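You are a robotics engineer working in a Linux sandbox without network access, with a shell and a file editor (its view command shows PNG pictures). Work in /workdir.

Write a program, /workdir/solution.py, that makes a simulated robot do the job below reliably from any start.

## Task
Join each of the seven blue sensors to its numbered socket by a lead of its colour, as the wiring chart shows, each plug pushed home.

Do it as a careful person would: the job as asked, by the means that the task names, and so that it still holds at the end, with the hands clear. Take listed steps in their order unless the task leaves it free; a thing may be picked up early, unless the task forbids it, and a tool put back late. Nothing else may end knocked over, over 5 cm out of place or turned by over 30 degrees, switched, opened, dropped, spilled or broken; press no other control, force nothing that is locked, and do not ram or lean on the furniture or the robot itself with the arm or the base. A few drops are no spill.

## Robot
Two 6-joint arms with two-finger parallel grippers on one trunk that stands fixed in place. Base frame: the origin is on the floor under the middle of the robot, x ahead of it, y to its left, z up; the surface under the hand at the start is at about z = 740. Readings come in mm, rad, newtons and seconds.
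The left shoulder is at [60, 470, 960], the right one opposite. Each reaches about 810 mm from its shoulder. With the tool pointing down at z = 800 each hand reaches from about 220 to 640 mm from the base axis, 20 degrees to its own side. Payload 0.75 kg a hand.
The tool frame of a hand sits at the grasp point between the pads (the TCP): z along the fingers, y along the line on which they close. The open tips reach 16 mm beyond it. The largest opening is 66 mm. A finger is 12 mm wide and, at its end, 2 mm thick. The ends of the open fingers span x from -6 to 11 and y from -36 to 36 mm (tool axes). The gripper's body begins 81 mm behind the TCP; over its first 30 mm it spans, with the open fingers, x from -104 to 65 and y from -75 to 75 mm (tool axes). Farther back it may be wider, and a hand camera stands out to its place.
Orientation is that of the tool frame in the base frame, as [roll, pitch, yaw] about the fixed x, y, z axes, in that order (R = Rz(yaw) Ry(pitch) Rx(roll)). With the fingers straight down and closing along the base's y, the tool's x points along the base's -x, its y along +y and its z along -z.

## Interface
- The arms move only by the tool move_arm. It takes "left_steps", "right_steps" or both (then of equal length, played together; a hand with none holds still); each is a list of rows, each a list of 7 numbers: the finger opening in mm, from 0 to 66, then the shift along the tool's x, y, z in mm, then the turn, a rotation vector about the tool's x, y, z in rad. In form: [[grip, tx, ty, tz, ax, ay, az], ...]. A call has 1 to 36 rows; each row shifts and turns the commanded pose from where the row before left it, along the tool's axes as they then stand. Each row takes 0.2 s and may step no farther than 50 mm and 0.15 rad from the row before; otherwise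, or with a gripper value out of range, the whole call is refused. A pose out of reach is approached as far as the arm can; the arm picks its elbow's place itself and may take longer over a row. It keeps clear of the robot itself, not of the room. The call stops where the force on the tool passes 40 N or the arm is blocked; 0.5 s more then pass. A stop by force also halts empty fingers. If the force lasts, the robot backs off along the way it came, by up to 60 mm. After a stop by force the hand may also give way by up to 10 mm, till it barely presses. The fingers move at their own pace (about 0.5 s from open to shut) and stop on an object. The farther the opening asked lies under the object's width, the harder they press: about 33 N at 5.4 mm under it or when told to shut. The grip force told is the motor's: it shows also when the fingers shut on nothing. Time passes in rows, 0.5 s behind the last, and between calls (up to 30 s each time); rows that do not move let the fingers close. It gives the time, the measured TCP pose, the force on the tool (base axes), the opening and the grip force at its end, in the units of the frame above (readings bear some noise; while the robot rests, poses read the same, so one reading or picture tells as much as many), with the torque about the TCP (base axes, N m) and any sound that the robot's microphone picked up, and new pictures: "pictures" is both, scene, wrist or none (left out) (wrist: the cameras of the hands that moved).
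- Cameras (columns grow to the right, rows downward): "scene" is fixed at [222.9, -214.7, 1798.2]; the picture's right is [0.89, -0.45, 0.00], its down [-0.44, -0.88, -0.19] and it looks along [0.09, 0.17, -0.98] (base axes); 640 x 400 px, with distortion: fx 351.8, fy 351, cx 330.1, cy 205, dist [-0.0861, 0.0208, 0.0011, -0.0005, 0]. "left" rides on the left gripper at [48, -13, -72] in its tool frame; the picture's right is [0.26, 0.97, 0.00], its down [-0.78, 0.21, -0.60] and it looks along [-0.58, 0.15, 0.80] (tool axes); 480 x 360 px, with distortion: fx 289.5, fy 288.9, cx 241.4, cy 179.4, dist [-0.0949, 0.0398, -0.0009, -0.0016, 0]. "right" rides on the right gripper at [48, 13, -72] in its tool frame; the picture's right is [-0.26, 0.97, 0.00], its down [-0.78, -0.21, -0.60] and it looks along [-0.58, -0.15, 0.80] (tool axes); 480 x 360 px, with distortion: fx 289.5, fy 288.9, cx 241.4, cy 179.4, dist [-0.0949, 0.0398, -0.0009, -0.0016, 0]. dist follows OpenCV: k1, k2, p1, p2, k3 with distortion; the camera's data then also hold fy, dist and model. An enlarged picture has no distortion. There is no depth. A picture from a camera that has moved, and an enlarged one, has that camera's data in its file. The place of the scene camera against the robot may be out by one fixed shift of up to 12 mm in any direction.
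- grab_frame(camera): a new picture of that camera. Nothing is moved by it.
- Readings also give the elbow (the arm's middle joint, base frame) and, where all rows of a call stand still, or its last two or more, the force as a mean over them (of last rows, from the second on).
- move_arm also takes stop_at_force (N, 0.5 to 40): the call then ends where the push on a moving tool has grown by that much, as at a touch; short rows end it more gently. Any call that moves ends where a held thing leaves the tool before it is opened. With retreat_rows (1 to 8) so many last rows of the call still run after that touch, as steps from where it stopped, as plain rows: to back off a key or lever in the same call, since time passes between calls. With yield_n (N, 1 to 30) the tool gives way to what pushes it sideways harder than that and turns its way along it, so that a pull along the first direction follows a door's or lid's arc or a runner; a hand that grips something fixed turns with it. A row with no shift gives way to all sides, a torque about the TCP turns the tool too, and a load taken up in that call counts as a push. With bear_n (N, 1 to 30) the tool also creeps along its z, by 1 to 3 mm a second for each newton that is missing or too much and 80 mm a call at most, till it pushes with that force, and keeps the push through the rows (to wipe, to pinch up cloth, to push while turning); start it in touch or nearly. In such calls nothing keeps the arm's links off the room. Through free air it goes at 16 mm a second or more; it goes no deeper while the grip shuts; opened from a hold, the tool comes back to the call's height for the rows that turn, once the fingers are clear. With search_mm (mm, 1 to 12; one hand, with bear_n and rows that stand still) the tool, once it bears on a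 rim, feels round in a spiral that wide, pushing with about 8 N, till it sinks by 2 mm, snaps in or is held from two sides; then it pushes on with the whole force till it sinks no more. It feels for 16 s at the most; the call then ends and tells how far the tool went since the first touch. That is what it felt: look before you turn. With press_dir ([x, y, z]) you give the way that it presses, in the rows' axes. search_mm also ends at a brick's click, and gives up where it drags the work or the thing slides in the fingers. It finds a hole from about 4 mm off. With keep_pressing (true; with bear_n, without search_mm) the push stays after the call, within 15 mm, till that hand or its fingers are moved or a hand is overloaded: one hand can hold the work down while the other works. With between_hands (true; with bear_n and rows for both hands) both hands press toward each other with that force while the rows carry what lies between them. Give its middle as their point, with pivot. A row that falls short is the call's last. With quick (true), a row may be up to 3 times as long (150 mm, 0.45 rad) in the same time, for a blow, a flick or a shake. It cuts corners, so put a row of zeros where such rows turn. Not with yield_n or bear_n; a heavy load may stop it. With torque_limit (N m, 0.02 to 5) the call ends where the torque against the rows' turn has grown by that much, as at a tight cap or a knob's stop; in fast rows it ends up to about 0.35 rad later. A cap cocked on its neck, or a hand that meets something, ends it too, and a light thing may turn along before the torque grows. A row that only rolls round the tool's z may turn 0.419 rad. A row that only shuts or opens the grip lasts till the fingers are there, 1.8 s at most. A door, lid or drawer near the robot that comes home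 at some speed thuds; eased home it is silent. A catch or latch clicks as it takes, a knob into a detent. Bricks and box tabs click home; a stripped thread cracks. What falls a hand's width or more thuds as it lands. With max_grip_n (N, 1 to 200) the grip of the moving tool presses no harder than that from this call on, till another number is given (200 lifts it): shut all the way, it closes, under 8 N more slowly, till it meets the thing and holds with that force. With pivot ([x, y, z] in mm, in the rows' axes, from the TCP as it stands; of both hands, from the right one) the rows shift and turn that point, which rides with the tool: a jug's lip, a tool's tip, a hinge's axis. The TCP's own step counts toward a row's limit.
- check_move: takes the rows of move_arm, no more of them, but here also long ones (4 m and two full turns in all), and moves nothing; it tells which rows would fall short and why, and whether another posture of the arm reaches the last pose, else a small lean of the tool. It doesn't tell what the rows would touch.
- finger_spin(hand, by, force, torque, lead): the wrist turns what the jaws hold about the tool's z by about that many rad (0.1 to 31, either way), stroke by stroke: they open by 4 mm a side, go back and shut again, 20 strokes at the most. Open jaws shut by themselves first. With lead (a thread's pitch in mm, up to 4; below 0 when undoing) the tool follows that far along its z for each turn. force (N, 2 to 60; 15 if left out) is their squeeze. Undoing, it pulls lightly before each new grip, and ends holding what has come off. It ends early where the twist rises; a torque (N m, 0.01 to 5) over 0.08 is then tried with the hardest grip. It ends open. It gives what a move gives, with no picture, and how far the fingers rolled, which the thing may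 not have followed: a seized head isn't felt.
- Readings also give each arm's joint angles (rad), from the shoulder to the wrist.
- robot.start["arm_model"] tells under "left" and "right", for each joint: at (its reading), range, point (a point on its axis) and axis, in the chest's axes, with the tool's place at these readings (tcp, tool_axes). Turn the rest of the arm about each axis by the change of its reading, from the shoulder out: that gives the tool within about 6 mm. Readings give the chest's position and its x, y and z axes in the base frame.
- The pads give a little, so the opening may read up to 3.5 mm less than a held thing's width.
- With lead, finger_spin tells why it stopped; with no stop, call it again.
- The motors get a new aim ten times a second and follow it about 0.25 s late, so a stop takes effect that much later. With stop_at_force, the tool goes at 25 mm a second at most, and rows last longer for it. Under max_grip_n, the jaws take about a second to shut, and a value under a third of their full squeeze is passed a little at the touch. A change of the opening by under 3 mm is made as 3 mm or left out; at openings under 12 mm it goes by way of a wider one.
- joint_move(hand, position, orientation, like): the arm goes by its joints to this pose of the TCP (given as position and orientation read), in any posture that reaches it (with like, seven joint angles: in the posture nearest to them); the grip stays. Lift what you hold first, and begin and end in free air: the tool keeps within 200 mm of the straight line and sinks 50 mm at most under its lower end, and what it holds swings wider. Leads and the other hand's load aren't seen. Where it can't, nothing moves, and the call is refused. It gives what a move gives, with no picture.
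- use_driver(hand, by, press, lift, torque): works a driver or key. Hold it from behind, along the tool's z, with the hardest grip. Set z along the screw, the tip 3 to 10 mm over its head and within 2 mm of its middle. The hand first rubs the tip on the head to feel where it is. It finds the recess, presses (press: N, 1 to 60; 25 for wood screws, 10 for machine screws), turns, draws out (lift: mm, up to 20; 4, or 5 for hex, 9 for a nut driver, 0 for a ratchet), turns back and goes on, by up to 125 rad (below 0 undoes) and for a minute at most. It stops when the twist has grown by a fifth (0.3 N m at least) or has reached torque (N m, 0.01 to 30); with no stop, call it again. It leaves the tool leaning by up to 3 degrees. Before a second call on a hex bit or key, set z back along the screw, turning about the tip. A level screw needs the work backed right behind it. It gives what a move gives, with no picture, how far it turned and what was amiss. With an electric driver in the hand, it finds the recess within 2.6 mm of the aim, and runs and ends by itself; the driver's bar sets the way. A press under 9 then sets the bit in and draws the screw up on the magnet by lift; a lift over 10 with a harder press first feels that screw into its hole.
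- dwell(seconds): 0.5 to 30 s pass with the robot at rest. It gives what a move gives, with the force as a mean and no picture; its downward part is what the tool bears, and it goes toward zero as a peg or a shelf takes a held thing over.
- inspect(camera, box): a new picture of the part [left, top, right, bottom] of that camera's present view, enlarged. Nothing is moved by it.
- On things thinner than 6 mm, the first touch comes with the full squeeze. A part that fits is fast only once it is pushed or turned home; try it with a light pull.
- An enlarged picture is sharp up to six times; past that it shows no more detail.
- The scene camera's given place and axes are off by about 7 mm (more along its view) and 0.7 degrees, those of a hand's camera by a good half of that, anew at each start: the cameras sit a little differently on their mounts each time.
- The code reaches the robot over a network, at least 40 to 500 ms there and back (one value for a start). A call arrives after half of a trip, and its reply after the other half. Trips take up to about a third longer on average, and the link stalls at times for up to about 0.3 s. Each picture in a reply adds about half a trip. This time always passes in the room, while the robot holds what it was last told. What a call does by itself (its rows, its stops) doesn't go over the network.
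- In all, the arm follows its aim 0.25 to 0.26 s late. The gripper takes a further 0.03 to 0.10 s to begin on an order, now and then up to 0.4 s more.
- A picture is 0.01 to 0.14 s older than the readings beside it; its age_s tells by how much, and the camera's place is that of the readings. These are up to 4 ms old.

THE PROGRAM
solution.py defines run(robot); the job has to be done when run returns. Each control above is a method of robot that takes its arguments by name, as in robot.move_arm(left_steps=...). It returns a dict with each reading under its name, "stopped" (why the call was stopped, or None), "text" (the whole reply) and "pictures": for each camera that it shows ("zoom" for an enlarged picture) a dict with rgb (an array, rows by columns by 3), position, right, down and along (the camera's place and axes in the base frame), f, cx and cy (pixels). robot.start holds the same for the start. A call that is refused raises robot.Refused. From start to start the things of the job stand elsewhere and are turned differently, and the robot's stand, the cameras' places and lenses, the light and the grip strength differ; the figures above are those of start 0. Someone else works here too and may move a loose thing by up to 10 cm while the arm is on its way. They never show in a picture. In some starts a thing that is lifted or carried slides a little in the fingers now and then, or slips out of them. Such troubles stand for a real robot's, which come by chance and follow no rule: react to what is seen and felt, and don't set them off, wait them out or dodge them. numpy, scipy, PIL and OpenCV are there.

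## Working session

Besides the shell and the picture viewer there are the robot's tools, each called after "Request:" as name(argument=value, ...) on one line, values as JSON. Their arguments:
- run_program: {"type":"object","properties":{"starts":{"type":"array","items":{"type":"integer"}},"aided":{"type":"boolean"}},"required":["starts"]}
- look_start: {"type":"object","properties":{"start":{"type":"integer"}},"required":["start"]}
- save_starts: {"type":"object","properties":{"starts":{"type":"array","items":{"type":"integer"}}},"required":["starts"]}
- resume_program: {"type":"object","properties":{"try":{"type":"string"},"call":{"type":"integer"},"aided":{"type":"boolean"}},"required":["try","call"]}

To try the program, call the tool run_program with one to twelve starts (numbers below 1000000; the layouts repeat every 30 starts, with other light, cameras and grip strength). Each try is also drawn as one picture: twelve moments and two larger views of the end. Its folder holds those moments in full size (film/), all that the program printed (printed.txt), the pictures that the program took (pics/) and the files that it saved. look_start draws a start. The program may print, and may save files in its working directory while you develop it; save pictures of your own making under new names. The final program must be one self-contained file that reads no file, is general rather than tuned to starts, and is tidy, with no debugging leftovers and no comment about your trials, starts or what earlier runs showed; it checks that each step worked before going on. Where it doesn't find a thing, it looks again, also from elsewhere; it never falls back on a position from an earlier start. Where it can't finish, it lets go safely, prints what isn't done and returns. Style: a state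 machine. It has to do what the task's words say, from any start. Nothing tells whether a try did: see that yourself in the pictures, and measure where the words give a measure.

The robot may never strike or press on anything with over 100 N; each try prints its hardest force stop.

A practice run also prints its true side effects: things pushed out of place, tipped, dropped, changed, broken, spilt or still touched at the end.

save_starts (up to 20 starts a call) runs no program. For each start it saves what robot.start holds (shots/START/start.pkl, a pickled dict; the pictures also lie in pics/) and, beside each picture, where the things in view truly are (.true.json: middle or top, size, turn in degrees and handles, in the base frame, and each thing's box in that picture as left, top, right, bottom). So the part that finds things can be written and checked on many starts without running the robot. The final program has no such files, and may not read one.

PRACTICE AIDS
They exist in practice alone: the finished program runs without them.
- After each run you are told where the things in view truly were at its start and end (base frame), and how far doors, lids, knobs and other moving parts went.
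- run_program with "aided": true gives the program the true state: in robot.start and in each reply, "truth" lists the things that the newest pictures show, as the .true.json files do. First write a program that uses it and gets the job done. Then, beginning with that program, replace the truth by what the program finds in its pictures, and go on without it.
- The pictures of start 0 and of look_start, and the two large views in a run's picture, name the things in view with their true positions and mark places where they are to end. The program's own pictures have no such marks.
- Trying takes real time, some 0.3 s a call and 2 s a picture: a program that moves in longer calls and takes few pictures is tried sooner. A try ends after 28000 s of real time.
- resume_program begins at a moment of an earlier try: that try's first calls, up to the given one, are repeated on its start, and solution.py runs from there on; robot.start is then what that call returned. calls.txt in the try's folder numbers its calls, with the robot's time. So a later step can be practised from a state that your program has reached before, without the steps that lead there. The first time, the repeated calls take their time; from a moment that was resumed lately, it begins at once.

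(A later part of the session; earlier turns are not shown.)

```bash
cd /workdir && cat src/j_job.py
```

```text
# ---------------------------------------------------------------- the job

class Job:
    """A state machine: each state is a method that returns the name of the next one.

    For each lead the main hand gets one plug and the helping hand the cable by the other plug. The
    main hand plugs in at the sensor, takes the other plug over and plugs it into the socket."""

    def __init__(self, robot):
        self.rig = Rig(robot)
        self.wiring, self.done = None, []
        self.sensor = self.main = self.helper = self.keeper = self.pick = None
        self.half_done = False  # the sensor's plug is in, the socket's is not
        self.setbacks, self.tried = [], []

    def run(self, state="find_panel"):
        while state:
            checkpoint(self, state)  #D
            try:
                state = getattr(self, state)()
            except (Setback, self.rig.robot.Refused, np.linalg.LinAlgError, cv2.error) as trouble:
                print(f"{state}: {trouble}")
                setback(self, trouble)  #D
                self.setbacks.append(state)
                state = "recover" if len(self.setbacks) < 14 and self.setbacks.count("choose_lead") < 3 else "give_up"

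    # ---- getting to know the place

    def find_panel(self):
        rig = self.rig
        for arm in rig.arms:
            rig.swing(arm, rig.READY)
            rig.swing(arm, arm.parking)
        if panel := spot_panel(rig.picture()):
            panel, pose, count = fit_panel(rig.close_up(None, panel.world([0, 0, SOCKET_TOP]), 190), panel)
            log("panel", panel.p, panel.yaw, count)  #D
            if count > 200:
                rig.panel, (rig.scene.p, rig.scene.R) = panel, pose
                return "calibrate"
        for arm in rig.arms:
            rig.look_at(arm, BENCH_MIDDLE, 15, 0, 450)
            rig.panel = spot_panel(rig.picture(arm))
            rig.park(arm)
            if rig.panel:
                return "calibrate"
        raise Setback("the panel isn't seen")

    def calibrate(self):
        rig = self.rig
        bench = rig.panel.world(lattice(np.array([0, 0, TABLE]), np.eye(3)[:2], (200, 280), (10, 10)))
        bench = bench[rig.panel.distance(bench) > 60]
        for arm in rig.arms:
            lights = []
            for outlook in ((15, 0, 400), (45, 10, 270), (90, 25, 250), (40, 40, 200), (-15, 30, 220)):
                rig.look_at(arm, rig.panel.world([0, 0, 785]), *outlook)
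                if view := rig.sight(arm, 120):
                    pixels = view.project(bench)
                    lights.append(sample(view.rgb, pixels[view.inside(pixels) & (pixels[:, 1] < view.c[1])]))
            rig.park(arm)
            if len(lights) < 3:
                raise Setback(f"the {arm.hand} camera doesn't make out the panel")
            arm.light = np.median(np.vstack(lights), axis=0)
        return "read_chart"

    def read_chart(self):
        rig, panel, reader = self.rig, self.rig.panel, Reader()
        rig.chart = spot_chart(rig.picture(), panel)
        if rig.chart:
            table = rig.chart.world(lattice(np.array([0, 120]), np.eye(2), (200, 118), (10, 10)))
            reader.add_chart(rig.chart, rig.cover(table, 3.0))
        labels = panel.world(HOLES[:, None] + lattice(np.array([-22, 0, 0]), np.eye(3)[:2], (9, 22), (9, 5)))
        reader.add_labels(panel, rig.cover(labels.reshape(-1, 3), 6.0))
        self.wiring = reader.wiring()
        if G.get("force_hand"): self.wiring, reader, rig.chart = None, Reader(), None  #D
        for arm in rig.arms:
            for aside in () if self.wiring else (-70, 70):
                rig.look_at(arm, panel.world([-20, aside, 785]), 10, 10, 330)
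                if rig.sight(arm):
                    reader.add_labels(panel, rig.free_half(arm))
            for height in () if self.wiring else (150, 230):
                rig.look_at(arm, rig.chart.world([0, height]) if rig.chart else panel.world([260, 0, 870]), 15, 40, 600)
                if chart := spot_chart(rig.picture(arm), panel):
                    rig.chart = rig.chart or chart
                    reader.add_chart(chart, rig.free_half(arm))
            self.wiring = reader.wiring()
            if G.get("force_hand"): log("HAND", self.wiring); self.wiring, reader = self.wiring if arm.side > 0 else None, Reader()  #D
            rig.park(arm)
        if not self.wiring:
            raise Setback("the chart can't be read")
        log("wiring", "".join(f"{self.wiring[k][0][0]}{self.wiring[k][1] + 1}" for k in range(7)))  #D
        self.setbacks.clear()
        return "choose_lead"

    # ---- choosing the next lead

    def hole_azimuth(self, arm, hole):
        """The cost of pushing a plug into a hole with an arm, and the best direction to come from."""
        held, costs = Plug("", [27, 0, 27], [-0.82, 0, -0.57]), []
        choices = (0, 10, 20, -10, 28) if hole < 7 else (85, 75, 65, 58)
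        for choice in choices:
            azimuth = arm.side * choice * DEGREE
            poses = [upright(held, self.rig.panel.holes[hole] + UP * z, azimuth) for z in (-12, 60)]
            cost = max(awkwardness(arm.joints(pose)) for pose in poses)
            costs.append((cost + 0.002 * (choice - choices[0]) ** 2, azimuth))
        return min(costs)

    def effort(self, arm, sensor):
        return self.hole_azimuth(arm, 7 + sensor)[0] + self.hole_azimuth(arm, self.wiring[sensor][1])[0]

    def next_sensors(self, done):
        """The sensors that may come next, with their arms and costs. A hand comes at a sensor over its
        empty neighbours, so the row is filled from within outward."""
        left, right = self.rig.arms
        if done:
            return [(arm, k, 0.0) for arm, k in ((left, min(done) - 1), (right, max(done) + 1)) if 0 <= k < 7]
        costs = [[self.effort(arm, k) for k in range(7)] for arm in (left, right)]
        return [(arm, k, sum(costs[0][:k]) + sum(costs[1][k + 1:]) + costs[a][k])
                for a, arm in enumerate((left, right)) for k in range(7)]

    def surveys(self):
        """Plans of the bench: from the scene camera, and then part by part from the hands' cameras."""
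        rig, y = self.rig, self.rig.panel.p[1]
        low, high = np.array([170, y - 540]), np.array([750, y + 540])
        area = lattice(np.r_[(low + high) / 2, PLUG_LEVEL], np.eye(3)[:2], (high - low) / 2 - 15, (15, 15))
        yield Survey(rig.cover(area, 3.0), low, high)
        for arm in rig.arms:
            for x, lean in ((290, -10), (390, 0), (490, 5), (590, 10)):
                rig.look_at(arm, np.array([x, y - arm.side * 260, TABLE]), 0, lean, 430)
                yield Survey(rig.free_half(arm), low, high)
            rig.park(arm)

    def options(self, survey):
        """Ways to go on, each with its cost, main hand, sensor and pick. A lead that is lifted from
        under another drags that along, which is worst near the bench's front edge; so the cost looks
        ahead for an order that avoids this."""
        rig, done = self.rig, frozenset(self.done)

        def in_view(plug):
            sight = np.linspace(plug.at(25.0), survey.p, 60)
            return min(rig.panel.distance(sight).min(), rig.chart.distance(sight).min()) > 3

        leads = frozenset(survey.leads([plug for plug in survey.plugs if in_view(plug)]))

        @functools.cache
        def drag(lead, other):
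            return survey.drag(lead, other) * (3 if course(*other)[:, 0].mean() < self.row[0] - 60 else 1)

        def tangle(lead, sensor, done, leads):
            return sum(drag(lead, other) for other in leads) + ahead(done | {sensor}, leads - {lead})

        @functools.cache
        def ahead(done, leads):
            return min((tangle(lead, k, done, leads) for _, k, _ in self.next_sensors(done) for lead in leads
                        if lead[0].colour == self.wiring[k][0]), default=0)

        sensors = self.next_sensors(done)
        for lead, arm, grip in itertools.product(leads, rig.arms, (BY_PLUG, BY_CABLE)):
            fitting = [option for option in sensors if self.wiring[option[1]][0] == lead[0].colour]
            for plug in lead if fitting else ():
                if not (pick := best_pick(rig, survey, plug, arm, grip)):
                    continue
                pick.cost += 30 * max(0.65 - plug.score, 0)
                pick.cost += sum(5 if old.grip is grip else 2 for old in self.tried
                                 if np.linalg.norm(old.plug.tip - plug.tip) < 20)
                if any(drag(lead, other) for other in leads):
                    pick.entangled = arm.side * (course(*lead)[:, 1].mean() - self.row[1]) < 0
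                    pick.cost += 4 * (not pick.entangled)
                for main, sensor, effort in fitting:
                    swap = (arm is main) != (grip is BY_PLUG)
                    yield pick.cost + effort + 3 * swap + tangle(lead, sensor, done, leads), main, sensor, pick
        log("leads", *[f"{l[0].colour[0]}{len(l)}" + "".join(f"<{t[0].colour[0]}{drag(l, t)}" for t in leads if drag(l, t)) for l in leads])  #D

    def choose_lead(self):
        rig = self.rig
        for arm in rig.arms:
            rig.park(arm)
        if len(self.done) == 7:
            if rig.pops:
                print("Not done for sure: a plug was heard to come out again")
            return None
        best = None
        for survey in self.surveys():
            found = min(self.options(survey), key=lambda option: option[0], default=None)
            if found and np.isfinite(found[0]) and (not best or found[3].cost < best[3].cost - 3):
                best = found
            keepsurvey(survey, best or (np.inf,))  #D
            if best and best[3].cost < 16:
                break
        if not best:
            raise Setback("no lead of the next colour is within reach")
        _, self.main, self.sensor, self.pick = best
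        self.helper = rig.other(self.main)
        k = self.pick  #D
        log("CHOSE", self.sensor, self.main.hand, round(best[0], 1), round(k.cost, 1), "E" * int(k.entangled), k.arm.hand, k.grip.place, k.plug.colour, k.plug.tip, np.degrees([k.angle, k.skew, k.tilt]))  #D
        return "pick_up"

    # ---- getting a lead into both hands

    def pick_up(self):
        rig, pick, arm = self.rig, self.pick, self.pick.arm
        rig.park(rig.other(arm))
        self.tried.append(pick)
        arm.opening = 44.0
        rig.travel(arm, pick.pose(45))
        plug = rig.find_plug(arm, pick.plug, (16, 16, 0), 0.25, lying=True)
        if plug is None:
            raise Setback("the plug isn't where it lay")
        pick.plug, arm.opening = plug, pick.opening
        for height in (20, 7):
            rig.go({arm: pick.pose(height)}, 100)
            rig.settle(arm, pick.pose(height), (1.2, 1.0), tries=5)
        rig.go({arm: pick.pose()}, 60)
        log("down", arm.pose[0] - pick.pose()[0])  #D
        rig.shut_on(arm, pick.grip, pick.gripped(), gently=True)
        rig.go({arm: arm.placed(arm.reading[0] + 70 * UP)}, 100)
        rig.measure_held(arm)
        self.keeper = arm
        return "draw_out" if pick.entangled else "hang_lead"

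    def draw_out(self):
        """Draws a lead low over the bench, away from the panel and the front edge, so that what it
        drags along ends on the open bench."""
        arm = self.keeper
        x, y = arm.reading[0][0], self.row[1] - arm.side * 360
        behind = np.clip(x, self.row[0] + 70, 560)
        self.rig.go({arm: arm.placed([(x + behind) / 2, y, 900])}, 80)
        self.rig.go({arm: arm.placed([behind, y, 950])}, 80)
        return "hang_lead"

    @property
    def row(self):
        """The middle of the row of sockets."""
        return self.rig.panel.holes[3]

    @property
    def front(self):
        """The x of the place in front of the panel where leads pass from hand to hand."""
        return np.clip(280, self.row[0] - 105, self.row[0] - 80)

    def offer(self, arm):
        """The posture in which an arm lets its lead hang free. The cable leaves the fingers the way
        that it will later run, which keeps the lead from getting twisted."""
        if arm.grip is BY_CABLE:
            x, R = -45, leaning(arm.side * 90 * DEGREE, 95 * DEGREE, -1) @ rot(2, arm.side * 70 * DEGREE)
        else:
            x, R = 50, leaning(arm.side * 60 * DEGREE, 55 * DEGREE) @ rot(2, -arm.side * 90 * DEGREE)
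        postures = (arm.joints((np.array([self.front + x - back, 0, 1270]), R)) for back in range(0, 160, 10))
        return self.rig.reach(arm, next((q for q in postures if q is not None and q[2] > 0.45), None))

    def hang_lead(self):
        """The keeping hand lifts the lead till it hangs free; the other hand lets go of it."""
        rig, keeper, other = self.rig, self.keeper, self.rig.other(self.keeper)
        offer = self.offer(keeper)
        if other.grip:
            rig.go({arm: arm.placed([self.front, -arm.side * 140, 1060]) for arm in rig.arms}, 100)
            low = upright(other.held, np.array([self.front, -other.side * 30, 900]), other.side * 90 * DEGREE)
            rig.go({keeper: offer, other: low}, 100)
            overview(rig)  #D
            rig.let_go(other, 120)
        else:
            x, y, z = keeper.reading[0]
            if z < 1000:
                rig.go({keeper: keeper.placed([np.clip(x, 300, 560), y, 1040], offer)}, 120)
                rig.go({keeper: keeper.placed([np.clip(x, 300, 560), y, 1270], offer)}, 40, smooth=True)
                if self.pick.entangled: dump("t", rig.picture())  #D
            rig.go({keeper: offer}, 70, smooth=True)
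        return "take_hanging"

    def watch(self, arm, guess, reaches):
        """The pose of a hanging plug, when it has stopped swinging."""
        before, misses = None, 0
        for _ in range(14):
            plug = self.rig.find_plug(arm, guess, np.add(reaches, 10 * misses), 0.4 + 0.1 * misses)
            if plug:  #D
                log("watch", now(), plug.at(31.0), plug.axis, round(plug.score, 2), plug.at(31.0) - self.rig.other(arm).pose[0])  #D
            if plug and before and np.linalg.norm(plug.at(31.0) - before.at(31.0)) < 3:
                return plug
            misses += plug is None
            if misses > 4:
                break
            self.rig.call("dwell", seconds=4.0 if before else 0.5)
            self.rig.check_grips()
            before = plug
        raise Setback("the hanging plug isn't seen at rest")

    def take(self, arm, grip, guess, azimuths, angle, reaches):
        """Takes a plug that hangs near a guess, once it hangs still; by choice from the first azimuth."""
        rig, angle = self.rig, angle * DEGREE

        def outlook(azimuth, share):
            toward = heading(arm.side * azimuth * DEGREE)
            gripping = grip.pose(Plug(guess.colour, guess.tip, UP), toward, angle, 5.0)
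            sight = gripping[1] @ unit([-0.36, 0.08 * -arm.side, 1]) * (140 + share * 1.6 * reaches[0])
            pose = guess.at(25.0) - sight - gripping[1] @ arm.mount[0], gripping[1]
            strain = awkwardness(arm.joints(pose)) + awkwardness(arm.joints(gripping))
            return 0.2 * strain + abs(azimuth - azimuths[0]) / 15 + 2 * (1 - share), toward, pose

        _, toward, pose = min(itertools.starmap(outlook, itertools.product(azimuths, (1, 0.6))),
                              key=lambda option: option[0])
        log("take", round(_, 1), toward)  #D
        arm.opening = 44.0
        rig.travel(arm, pose)
        plug = self.watch(arm, guess, reaches)
        pose = grip.pose(plug, toward, angle, 5.0)
        rig.go({arm: moved(pose, -45 * pose[1][:, 2])}, 100)
        plug = self.watch(arm, plug, (10, 8, 15))
        pose = grip.pose(plug, toward, angle, 5.0)
        rig.go({arm: pose}, 80)
        rig.settle(arm, pose, (1.5, 1.5), tries=4)
        rig.shut_on(arm, grip, plug)
        rig.measure_held(arm)

    def take_hanging(self):
        keeper, arm = self.keeper, self.rig.other(self.keeper)
        top = keeper.held.carried(keeper.pose)
        guess = Plug(top.colour, np.r_[top.at(keeper.grip.place + 50)[:2], keeper.pose[0][2] - CABLE_LENGTH], UP)
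        if arm is self.main:
            self.take(arm, BY_PLUG, guess, (35, 20, 50, 5, 65), 57, (55, 35, 50))
        else:
            self.take(arm, BY_CABLE, guess, (90, 75, 105, 60), 80, (55, 35, 50))
        if (keeper is self.main) == (keeper.grip is BY_PLUG):
            return "plug_sensor"
        self.keeper = arm
        return "hang_lead"

    # ---- plugging in

    def work_at(self, hole, escort=lambda back: {}):
        return HoleWork(self.rig, self.main, hole, self.hole_azimuth(self.main, hole)[1], escort)

    def holding(self, place):
        """The pose in which the helping hand holds the lead by its cable at a place."""
        poses = [(np.array(place, float), leaning(self.helper.side * a * DEGREE, 80 * DEGREE, -1)) for a in (90, 80, 70)]
        return min(poses, key=lambda pose: awkwardness(self.helper.joints(pose)))

    def plug_sensor(self):
        """The helping hand keeps the cable ahead of the other one's fingers."""
        rig, main, helper = self.rig, self.main, self.helper

        def near(x, y, z):
            return rig.panel.holes[7 + self.sensor] + [x, main.side * y, z]

        work = self.work_at(7 + self.sensor, lambda back: {helper: self.holding(near(-140, 150 - 0.4 * back, 180))})
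        for ours, facing, theirs in ((near(-190, -50, 180), main.side * 60 * DEGREE, near(-210, 120, 330)),
                                     (near(-25, -120, 180), work.azimuth, near(-140, 100, 240))):
            rig.go({main: upright(main.held, ours, facing), helper: self.holding(theirs)}, 100)
        overview(rig)  #D
        work.insert()
        self.half_done = True
        rig.let_go(main, 110)
        rig.go({main: main.placed(main.reading[0] + [-30, -main.side * 50, 100])}, 100)
        return "hand_over"

    @property
    def passing_place(self):
        """Where the cable's free end is held for the main hand while the other end is in the sensor."""
        top = self.rig.panel.holes[7 + self.sensor] + 44 * UP
        y = -self.main.side * np.clip(-self.main.side * top[1], -60, 150)
        return np.array([top[0] - 200, y, top[2] + np.sqrt(max(265 ** 2 - 200 ** 2 - (y - top[1]) ** 2, 130 ** 2))])

    def hand_over(self):
        rig, main, helper, place = self.rig, self.main, self.helper, self.passing_place
        waiting = place - 35 * UP - 130 * heading(main.side * 35 * DEGREE)
        rig.travel(main, (waiting, leaning(main.side * 20 * DEGREE, 55 * DEGREE)))
        rig.go({helper: self.holding(place)}, 100)
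        self.take(main, BY_PLUG, helper.held.carried(helper.pose), (20, 35, 50), 58, (14, 12, 15))
        return "plug_socket"

    def hand_back(self):
        """The helping hand takes the cable again, so that the main hand can take the plug anew."""
        rig, main, helper = self.rig, self.main, self.helper
        rig.go({main: upright(main.held, self.passing_place - BY_CABLE.place * UP, main.side * 20 * DEGREE)}, 100)
        main.held.score = 0.3
        rig.measure_held(main)
        plug = main.held.carried(main.pose)
        pose = BY_CABLE.pose(plug, self.holding(self.passing_place)[1][:, 2], 80 * DEGREE, 3.0)
        helper.opening = 28.0
        rig.travel(helper, moved(pose, -110 * pose[1][:, 2]))
        rig.go({helper: pose}, 60)
        rig.settle(helper, pose, (1.5, 1.5), tries=4)
        rig.shut_on(helper, BY_CABLE, plug)
        rig.let_go(main, 110)
        return "hand_over"

    def plug_socket(self):
        rig, main = self.rig, self.main
        if self.helper.grip:
            rig.let_go(self.helper, 120)
        rig.park(self.helper)
        self.work_at(self.wiring[self.sensor][1]).insert()
        self.done.append(self.sensor)
        self.half_done, self.setbacks, self.tried = False, [], []
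        rig.let_go(main, 110)
        rig.go({main: main.placed(main.reading[0] + [-20, 0, 100])}, 100)
        overview(rig)  #D
        return "choose_lead"

    # ---- setbacks

    def recover(self):
        """Goes on from what the hands hold now. A step is tried twice before the lead is begun anew."""
        rig = self.rig
        failed = next((state for state in reversed(self.setbacks) if state != "recover"), None)
        for arm in rig.arms:
            if arm.grip and not arm.holds and (arm.gap < 1 or rig.other(arm).holds or arm.pose[0][2] < 860):
                rig.let_go(arm, 40)
            if arm.pose[0][2] < 880:
                rig.go({arm: arm.placed(np.r_[arm.reading[0][:2], 940])}, 60)
            if arm.adrift:
                rig.swing(arm, arm.q)
        if not self.wiring:
            return failed
        holders = [arm for arm in (self.helper, self.main) if arm and arm.grip]
        again = self.setbacks.count(failed) % 2 and all(arm.holds for arm in holders)
        if self.half_done:
            if holders and all(arm.holds for arm in holders) and self.setbacks.count(failed) < 4:
                if not self.main.grip:
                    return "hand_over"
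                return "hand_back" if failed == "plug_socket" and not self.helper.grip else "plug_socket"
            for arm in holders:
                rig.let_go(arm, 120)
            return "unplug"
        if not holders:
            return "choose_lead"
        self.keeper = holders[0]
        return "hang_lead" if again or len(holders) == 2 else "lay_down"

    def unplug(self):
        """Takes a lead whose other end has got away by the plug that is in the sensor."""
        rig, main = self.rig, self.main
        rig.park(self.helper)
        if self.work_at(7 + self.sensor).unplug(self.wiring[self.sensor][0]):
            self.half_done, self.keeper = False, main
            return "hang_lead"
        self.half_done = False
        return "choose_lead"

    def lay_down(self):
        """Lays the lead out on the bench: where it lay, or else in front of the panel."""
        rig, arm = self.rig, self.keeper
        arm.grip = None
        if arm is self.pick.arm:
            (place, R), behind = self.pick.pose(), 130 * self.pick.gripped().axis
        else:
            place, R = np.array([self.front + 20, -arm.side * 150, TABLE + 15]), leaning(arm.side * 45 * DEGREE, 0)
            behind = np.array([0, arm.side * 150, 0])
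        q = rig.reach(arm, (place + 15 * UP, R))
        for height, share, wrist in ((500, 1, None), (330, 1, None), (200, 0.3, q), (70, 0, q), (15, 0, q)):
            rig.go({arm: arm.placed(place + share * behind + height * UP, wrist)}, 70)
        rig.let_go(arm, 90)
        return "choose_lead"

    def give_up(self):
        rig = self.rig
        for arm in rig.arms:
            with contextlib.suppress(Setback, rig.robot.Refused):
                if arm.grip and not self.half_done and not rig.other(arm).grip:
                    self.keeper = arm
                    self.lay_down()
                elif arm.grip:
                    rig.let_go(arm, 120)
                rig.park(arm)
        print("Not done: the leads of the sensors", [k + 1 for k in range(7) if k not in self.done], "from the left")


def run(robot):
    Job(robot).run()
```

```bash
cd /workdir && cat src/a_geom.py src/e_chart.py src/f_arm.py
```

```text
import contextlib
import functools
import itertools

import cv2
import numpy as np
from scipy import ndimage
from scipy.optimize import least_squares, linear_sum_assignment
from scipy.spatial.transform import Rotation

HANDS = ("left", "right")
SIDE = {"left": -1, "right": 1}
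UP = np.array([0.0, 0.0, 1.0])
TABLE = 740.0
DEGREE = np.pi / 180


def unit(v):
    v = np.asarray(v, float)
    return v / np.linalg.norm(v, axis=-1, keepdims=True)


def turn(rotvec):
    return cv2.Rodrigues(np.asarray(rotvec, float))[0]


def turn_of(R):
    return Rotation.from_matrix(R).as_rotvec()


def rot(axis, a):
    c, s = np.cos(a), np.sin(a)
    if axis == 0:
        return np.array([[1, 0, 0], [0, c, -s], [0, s, c]])
    if axis == 1:
        return np.array([[c, 0, s], [0, 1, 0], [-s, 0, c]])
    return np.array([[c, -s, 0], [s, c, 0], [0, 0, 1]])


def heading(azimuth):
    return np.array([np.cos(azimuth), np.sin(azimuth), 0.0])


def onto(a, b):
    """The least rotation that turns one direction into another."""
    axis = np.cross(a, b)
    return turn(axis / np.sinc(np.arccos(np.clip(a @ b, -1, 1)) / np.pi))


def leaning(azimuth, lean, side=1):
    """Tool axes with the fingers leaning from straight down toward an azimuth.
    With side 1 the hand camera is on the underside, with -1 on the upper side."""
    h = heading(azimuth)
    z = np.sin(lean) * h - np.cos(lean) * UP
    x = -side * (np.cos(lean) * h + np.sin(lean) * UP)
    return np.stack([x, np.cross(z, x), z], 1)


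# ---------------------------------------------------------------- arm kinematics

UPPER_ARM = np.array([60.0, 0.0, 300.0])
FOREARM = 300.0
HAND_LENGTH = 199.7
TOOL_AT_ZERO = np.array([[0, 0, 1.0], [0, 1, 0], [-1, 0, 0]])
JOINT_LOW = np.array([-3.054, -1.815, 0.3, -3.054, -1.833, -3.054])
JOINT_HIGH = np.array([3.054, 1.222, 3.107, 3.054, 2.199, 3.054])


def shoulder(hand):
    return np.array([60.0, -470.0 * SIDE[hand], 960.0])


def forward(hand, q):
    s = SIDE[hand]
    upper = rot(2, s * q[0]) @ rot(1, q[1])
    fore = upper @ rot(1, q[2] - np.pi / 2)
    R = fore @ rot(0, s * q[3]) @ rot(1, q[4]) @ rot(0, s * q[5]) @ TOOL_AT_ZERO
    return shoulder(hand) + upper @ UPPER_ARM + fore[:, 0] * FOREARM + R[:, 2] * HAND_LENGTH, R


def inverse(hand, p, R, bend=1):
    """Joint angles for a tool pose (bend: sign of the wrist's pitch), or None."""
    s = SIDE[hand]
    w = p - R[:, 2] * HAND_LENGTH - shoulder(hand)
    length, crook = np.linalg.norm(UPPER_ARM), np.arctan2(UPPER_ARM[0], UPPER_ARM[2])
    c = (w @ w - length ** 2 - FOREARM ** 2) / (2 * length * FOREARM)
    if abs(c) > 1:
        return None
    e = np.arccos(c)
    waist = np.arctan2(w[1], w[0])
    lift = np.arctan2(np.hypot(w[0], w[1]), w[2]) - crook - np.arctan2(
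        FOREARM * np.sin(e), length + FOREARM * np.cos(e))
    M = (rot(2, waist) @ rot(1, lift + e + crook - np.pi / 2)).T @ R @ TOOL_AT_ZERO.T
    return np.array([s * waist, lift, e + crook, s * np.arctan2(bend * M[1, 0], -bend * M[2, 0]),
                     bend * np.arccos(np.clip(M[0, 0], -1, 1)),
                     s * np.arctan2(bend * M[0, 1], bend * M[0, 2])])


# ---------------------------------------------------------------- cameras

class View:
    """A picture with its camera: place p and axes R (right, down, along as columns)."""

    def __init__(self, picture):
        self.rgb = np.asarray(picture["rgb"])
        self.p = np.array(picture["position"], float)
        u, _, v = np.linalg.svd(np.stack([picture[k] for k in ("right", "down", "along")], 1))
        self.R = u @ v
        self.f = np.array([picture["f"], picture.get("fy", picture["f"])], float)
        self.c = np.array([picture["cx"], picture["cy"]], float)
        dist = picture.get("dist")
        self.dist = np.zeros(5) if dist is None else np.array(dist, float)
        self.size = np.array(self.rgb.shape[1::-1])

    def project(self, points, pose=None):
        p, R = pose or (self.p, self.R)
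        d = (np.asarray(points, float) - p) @ R
        z = np.maximum(d[..., 2], 1.0)
        x, y = np.clip(d[..., 0] / z, -3, 3), np.clip(d[..., 1] / z, -3, 3)
        k1, k2, p1, p2, _ = self.dist
        r2 = np.minimum(x * x + y * y, 2.0)
        g = 1 + k1 * r2 + k2 * r2 * r2
        return np.stack([x * g + 2 * p1 * x * y + p2 * (r2 + 2 * x * x),
                         y * g + p1 * (r2 + 2 * y * y) + 2 * p2 * x * y], -1) * self.f + self.c

    def rays(self, pixels):
        n = (np.asarray(pixels, float).reshape(-1, 1, 2) - self.c) / self.f
        n = cv2.undistortPointsIter(n, np.eye(3), self.dist, None, None, (3, 20, 1e-8))[:, 0]
        return np.c_[n, np.ones(len(n))] @ self.R.T

    def on_level(self, pixels, z):
        d = self.rays(pixels)
        return self.p + d * ((z - self.p[2]) / d[:, 2])[:, None]

    def inside(self, pixels, margin=0):
        return ((pixels >= margin) & (pixels <= self.size - 1 - margin)).all(-1)

    def sample(self, points, image=None):
        return sample(self.rgb if image is None else image, self.project(points))


def sample(image, pixels):
    """Bilinear samples of an image at an array of pixel positions."""
    flat = np.asarray(pixels, np.float32).reshape(-1, 2)
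    grid = np.zeros(((len(flat) // 512 + 1) * 512, 2), np.float32)
    grid[:len(flat)] = flat
    out = cv2.remap(image, grid.reshape(-1, 512, 2), None, cv2.INTER_LINEAR,
                    borderMode=cv2.BORDER_REPLICATE)
    return out.reshape(len(grid), -1)[:len(flat)].reshape(pixels.shape[:-1] + image.shape[2:])


def nudged(pose, d):
    """A pose shifted by d[:3] and turned about its own place by d[3:]."""
    return pose[0] + d[:3], turn(d[3:]) @ pose[1]


def moved(pose, shift):
    return pose[0] + shift, pose[1]


def pose_change(a, b):
    return np.r_[b[0] - a[0], turn_of(b[1] @ a[1].T)]


# ---------------------------------------------------------------- the wiring chart

class Chart:
    """A tent card. Places on its face are given as (to the right of its middle, up from its foot)."""

    WIDTH, HEIGHT, LEAN = 420.0, 302.0, np.radians(30)
    ROWS = 220.0 - 33.0 * np.arange(7)
    NAME, SWATCH, NUMBER = (-198, -68), (-48, 6), (125, 172)

    def __init__(self, x, y, yaw):
        self.p, self.R = np.array([x, y, TABLE]), rot(2, yaw)
        self.face = np.array([[0, -1, 0], [np.sin(self.LEAN), 0, np.cos(self.LEAN)]]) @ self.R.T

    def world(self, places):
        return self.p + np.asarray(places, float) @ self.face

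    def distance(self, points):
        x, y, z = np.moveaxis((np.asarray(points) - self.p) @ self.R, -1, 0)
        return np.max([z * np.sin(self.LEAN) - x * np.cos(self.LEAN), abs(y) - self.WIDTH / 2,
                       z - self.HEIGHT * np.cos(self.LEAN), -x], axis=0)


def spot_chart(view, panel):
    """The chart, from the bright outline of its face, or None."""
    t = np.linspace(-0.45, 0.45, 12)[:, None]
    size = np.array([Chart.WIDTH, Chart.HEIGHT])
    ways = np.array([[1, 0], [-1, 0], [0, 1], [0, -1]])
    outline = np.stack([(way / 2 + t * way[::-1] + [0, 0.5]) * size for way in ways])
    image = np.log(cv2.GaussianBlur(view.rgb[..., 0].astype(np.float32), (0, 0), 0.8) + 5)
    best = np.r_[panel.world([230, 0, 0])[:2], panel.yaw]
    for reaches, steps, gap in (((140, 260, 0.6), (8, 8, 0.04), 7.0), ((9, 9, 0.05), (1.5, 1.5, 0.007), 2.0)):
        tried = []
        for yaw in lattice(best[2:], [[1]], reaches[2:], steps[2:])[:, 0]:
            feet = lattice(np.r_[best[:2], 0], np.eye(3)[:2], reaches[:2], steps[:2])
            inner, outer = (view.project(feet[:, None, None] + Chart(0, 0, yaw).world(outline + s * ways[:, None]))
                            for s in (-gap, gap))
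            contrast = np.clip((sample(image, inner) - sample(image, outer)) / 0.2, -1, 1) * view.inside(outer)
            scores = contrast.mean((1, 2))
            tried.append((scores.max(), *feet[scores.argmax(), :2], yaw))
        score, *best = np.array(max(tried))
        best = np.array(best)
    log("chart", best, score)  #D
    return Chart(*best) if score > 0.4 else None


def patch(views, middle, right, up, reaches, step):
    """A rectified picture of a flat patch, or None if the views don't show all of it."""
    u, v = np.meshgrid(np.arange(-reaches[0], reaches[0], step), np.arange(reaches[1], -reaches[1], -step))
    colours, seen = stitch(views, middle + u[..., None] * right + v[..., None] * up)
    return colours if seen.all() else None


def lettering(rgb):
    """The print along the middle of a patch, cut to its bounds and scaled to a common size."""
    if rgb is None:
        return np.zeros(48 * 24)
    grey = cv2.GaussianBlur(rgb[..., 0].astype(np.float32), (0, 0), 0.7)
    ink = ramp(grey, np.percentile(grey, 80), np.percentile(grey, 3) - 1)
    blots, _ = ndimage.label(ndimage.binary_opening(ink > 0.45, np.ones((2, 2))))
    middle = len(blots) // 2
    kept = set(blots[middle - 3:middle + 4].ravel()) - {0} - set(blots[:, [0, -1]].ravel())
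    rows, columns = np.nonzero(np.isin(blots, list(kept)))
    if len(rows) < 20:
        return lettering(None)
    shape = cv2.resize(ink[rows.min():rows.max() + 1, columns.min():columns.max() + 1], (48, 24))
    shape = cv2.GaussianBlur(shape, (0, 0), 1.0)
    return unit((shape - shape.mean()).ravel() + 1e-6)


class Reader:
    """Gathers what pictures show of the chart's rows and of the panel's labels. A cell that is
    hidden in one picture is taken from another."""

    def __init__(self):
        self.names, self.numbers, self.sockets, self.sensors = ([[lettering(None)] for _ in range(7)] for _ in range(4))
        self.colours = [None] * 7

    def add_chart(self, chart, views):
        for k, row in enumerate(Chart.ROWS):
            name, swatch, number = (patch(views, chart.world([np.mean(span), row]), *chart.face, (np.ptp(span) / 2, 14.5), 0.7)
                                    for span in (Chart.NAME, Chart.SWATCH, Chart.NUMBER))
            self.names[k].append(lettering(name))
            self.numbers[k].append(lettering(number))
            if name is not None and swatch is not None:
                maps = colour_maps(swatch, np.percentile(name, 80, axis=(0, 1)))
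                shares = {colour: maps[colour].mean(1) for colour in COLOURS}
                colour = max(COLOURS, key=lambda c: shares[c].sum())
                filled, framed = np.sort(shares[colour])[-9] > 0.6, max(shares["black"][:5].min(), shares["black"][-5:].min()) < 0.2
                log(colour, np.sort(shares[colour])[-9], shares["black"][:5].min(), shares["black"][-5:].min())  #D
                if filled and framed:
                    self.colours[k] = self.colours[k] or colour

    def add_labels(self, panel, views):
        for k, cells in enumerate(self.sockets + self.sensors):
            _, low, high, _ = LABELS[k // 7]
            middle, reaches = panel.world(HOLES[k] + np.add(low, high) / 2), np.subtract(high, low)[1::-1] / 2 - 0.6
            cells.append(lettering(patch(views, middle, -panel.R[:, 1], panel.R[:, 0], reaches, 0.25)))

    @staticmethod
    def matching(printed, labels):
        """For each printed cell the label that says the same, or None if that isn't clear."""
        likeness = np.array([[(np.array(cell) @ np.array(label).T).max() for label in labels] for cell in printed])
        rows, columns = linear_sum_assignment(likeness, maximize=True)
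        pairs = likeness[:, columns]
        margins = pairs[rows, rows][:, None] + pairs[rows, rows] - pairs - pairs.T + np.eye(7)
        log("match", columns, pairs[rows, rows], margins.min())  #D
        return columns.tolist() if margins.min() > 0.12 and np.sort(pairs[rows, rows])[1] > 0.5 else None

    def wiring(self):
        """For each sensor its lead's colour and its socket, or None if the pictures don't tell."""
        sensors, sockets = self.matching(self.names, self.sensors), self.matching(self.numbers, self.sockets)
        return dict(zip(sensors, zip(self.colours, sockets))) if sensors and sockets and all(self.colours) else None


# ---------------------------------------------------------------- the arms

# Balls (x, y, z, radius) that fill the hand behind the fingers' ends, in tool axes.
HAND_BALLS = np.array([[x, y, -97, 19] for x in (-12, 12) for y in (-58, -20, 20, 58)]
                      + [[0, -17, -52, 17], [0, 17, -52, 17], [50, 0, -92, 16], [-48, 0, -108, 20],
                         [-83, -8, -100, 22], [-83, 8, -100, 22], [0, 0, -140, 36], [0, 0, -195, 38]], float)
DESK_FRONT, DESK_TOP = 182.0, 835.0


def jacobian(hand, q):
    pose = forward(hand, q)
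    return np.stack([pose_change(pose, forward(hand, q + s)) / 1e-5 for s in 1e-5 * np.eye(6)], 1)


def with_tool_at(hand, q, place):
    """Joint angles with the wrist as in q that put the tool at a place, or as near as they can."""
    q = q.copy()
    for _ in range(12):
        p = forward(hand, q)[0]
        if np.linalg.norm(place - p) < 0.05:
            break
        J = np.stack([(forward(hand, q + s)[0] - p) / 1e-4 for s in 1e-4 * np.eye(6)[:3]], 1)
        q[:3] += np.clip(np.linalg.solve(J.T @ J + 200 * np.eye(3), J.T @ (place - p)), -0.3, 0.3)
        q[:3] = np.clip(q[:3], JOINT_LOW[:3] + 0.03, JOINT_HIGH[:3] - 0.03)
    return q


def box_distance(points, low, high):
    d = np.maximum(np.asarray(low) - points, points - np.asarray(high))
    return np.linalg.norm(np.maximum(d, 0), axis=-1) + np.minimum(d.max(-1), 0)


class Arm:
    """One arm. It is steered in joint angles, each led by what friction and sag hold it back."""

    DRAG = np.array([1.8, 12.0, 6.5, 2.0, 3.0, 2.0]) * 1e-3
    SAG = np.array([0.0, 15.0, 5.0, 2.0, -1.0, 0.0]) * 1e-3
    FINE = np.array([0.5, 0.7, 0.8, 3.0, 2.0, 4.0]) * 1e-3
    STIFFNESS = np.array([55.0, 350.0, 300.0, 100.0, 48.0, 13.0]) * 1e3

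    def __init__(self, start, hand, calibration):
        self.hand, self.side, self.calibration = hand, SIDE[hand], calibration
        self.take(start)
        self.told, self.opening = self.reading, 66.0
        self.lead = np.stack([-self.DRAG, self.DRAG]) - self.SAG
        view, (p, R) = View(start["pictures"][hand]), forward(hand, self.q)
        self.lens, self.mount = view, (R.T @ (view.p - p), R.T @ view.R)
        self.light = np.median(view.rgb[:len(view.rgb) // 2], axis=(0, 1))
        self.grip = self.held = self.parking = None
        self.adrift = False  # a stop has left the told pose unknown

    def take(self, reply):
        def value(name):
            return np.array(reply[f"{self.hand}_{name}"], float)

        self.reading = value("position"), Rotation.from_euler("xyz", value("orientation")).as_matrix()
        self.q = self.merged(np.delete(value("joint angles"), 2), self.reading)
        self.force, self.gap = value("contact_force"), float(value("finger_gap"))

    def merged(self, q, pose):
        """The joint angles that best agree with a reading of them and one of the tool's pose."""
        weights = 5e-4 / np.array([0.15, 0.15, 0.15, 8e-4, 8e-4, 8e-4])
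        J = jacobian(self.hand, q) * weights[:, None]
        gap = pose_change(forward(self.hand, q), pose) * weights
        return q + np.linalg.solve(J.T @ J + np.eye(6), J.T @ gap)

    @property
    def parked(self):
        return abs(self.q - self.parking).max() < 0.2

    @property
    def holds(self):
        return self.grip is not None and self.grip.gaps[0] < self.gap < self.grip.gaps[1]

    @property
    def pose(self):
        return self.calibration.tool(self.hand, self.q)

    @property
    def camera(self):
        return self.calibration.camera(self.hand, self.q, self.mount)

    def joints(self, pose):
        """Joint angles for a pose, or None if it is out of reach."""
        q = self.calibration.joints(self.hand, *pose)
        return q if q is not None and (q > JOINT_LOW + 0.02).all() and (q < JOINT_HIGH - 0.02).all() else None

    def placed(self, place, q=None):
        """Joint angles that take the tool to a place, with the wrist as it is, or as in q."""
        return with_tool_at(self.hand, self.q if q is None else q, np.array(place, float))

    def balls(self, q):
        """Middles and radii of balls that fill the hand and the forearm."""
        p, R = self.calibration.tool(self.hand, q)
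        elbow = shoulder(self.hand) + rot(2, self.side * q[0]) @ rot(1, q[1]) @ UPPER_ARM
        forearm = np.linspace(elbow, p - R[:, 2] * HAND_LENGTH, 7)[:-1]
        return np.vstack([p + HAND_BALLS[:, :3] @ R.T, forearm]), np.r_[HAND_BALLS[:, 3], [36.0] * 6]

    def way(self, start, end, shares):
        """Joint angles on the way on which the tool goes straight and the wrist's joints turn evenly."""
        a, b = forward(self.hand, start)[0], forward(self.hand, end)[0]
        return [with_tool_at(self.hand, start + (end - start) * s, a + (b - a) * s) for s in shares]

    def led(self, q, way):
        share = 0.5 + 0.5 * np.clip(way / self.FINE, -1, 1) ** 3
        return q + self.lead[0] * (1 - share) + self.lead[1] * share

    def learn_lead(self, goal, way):
        miss = np.clip(goal - self.q, -0.008, 0.008) * np.array([0.6, 0.7, 0.7, 0.2, 0.3, 0.2])
        self.lead[0] += miss * np.where(way < 0, 1, 0.5)
        self.lead[1] += miss * np.where(way > 0, 1, 0.5)


class Grip:
    """A way to hold a lead: the place (mm from the plug's tip), whether the tip points to the hand
    camera's side (1) or away from it (-1), and the finger gaps that show it to be held."""

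    def __init__(self, place, sign, gaps):
        self.place, self.sign, self.gaps = place, sign, gaps

    def pose(self, plug, toward, angle, depth):
        """The tool pose with the fingers coming along toward, at an angle to the plug's tip."""
        across = unit(toward - (toward @ plug.axis) * plug.axis)
        z = np.sin(angle) * across - np.cos(angle) * plug.axis
        x = -self.sign * (np.sin(angle) * plug.axis + np.cos(angle) * across)
        R = np.stack([x, np.cross(z, x), z], 1)
        return plug.at(self.place) - R @ [2.5, 0, depth], R


BY_PLUG = Grip(31.0, 1, (9.5, 16.5))
BY_CABLE = Grip(66.0, -1, (1.0, 7.0))
```

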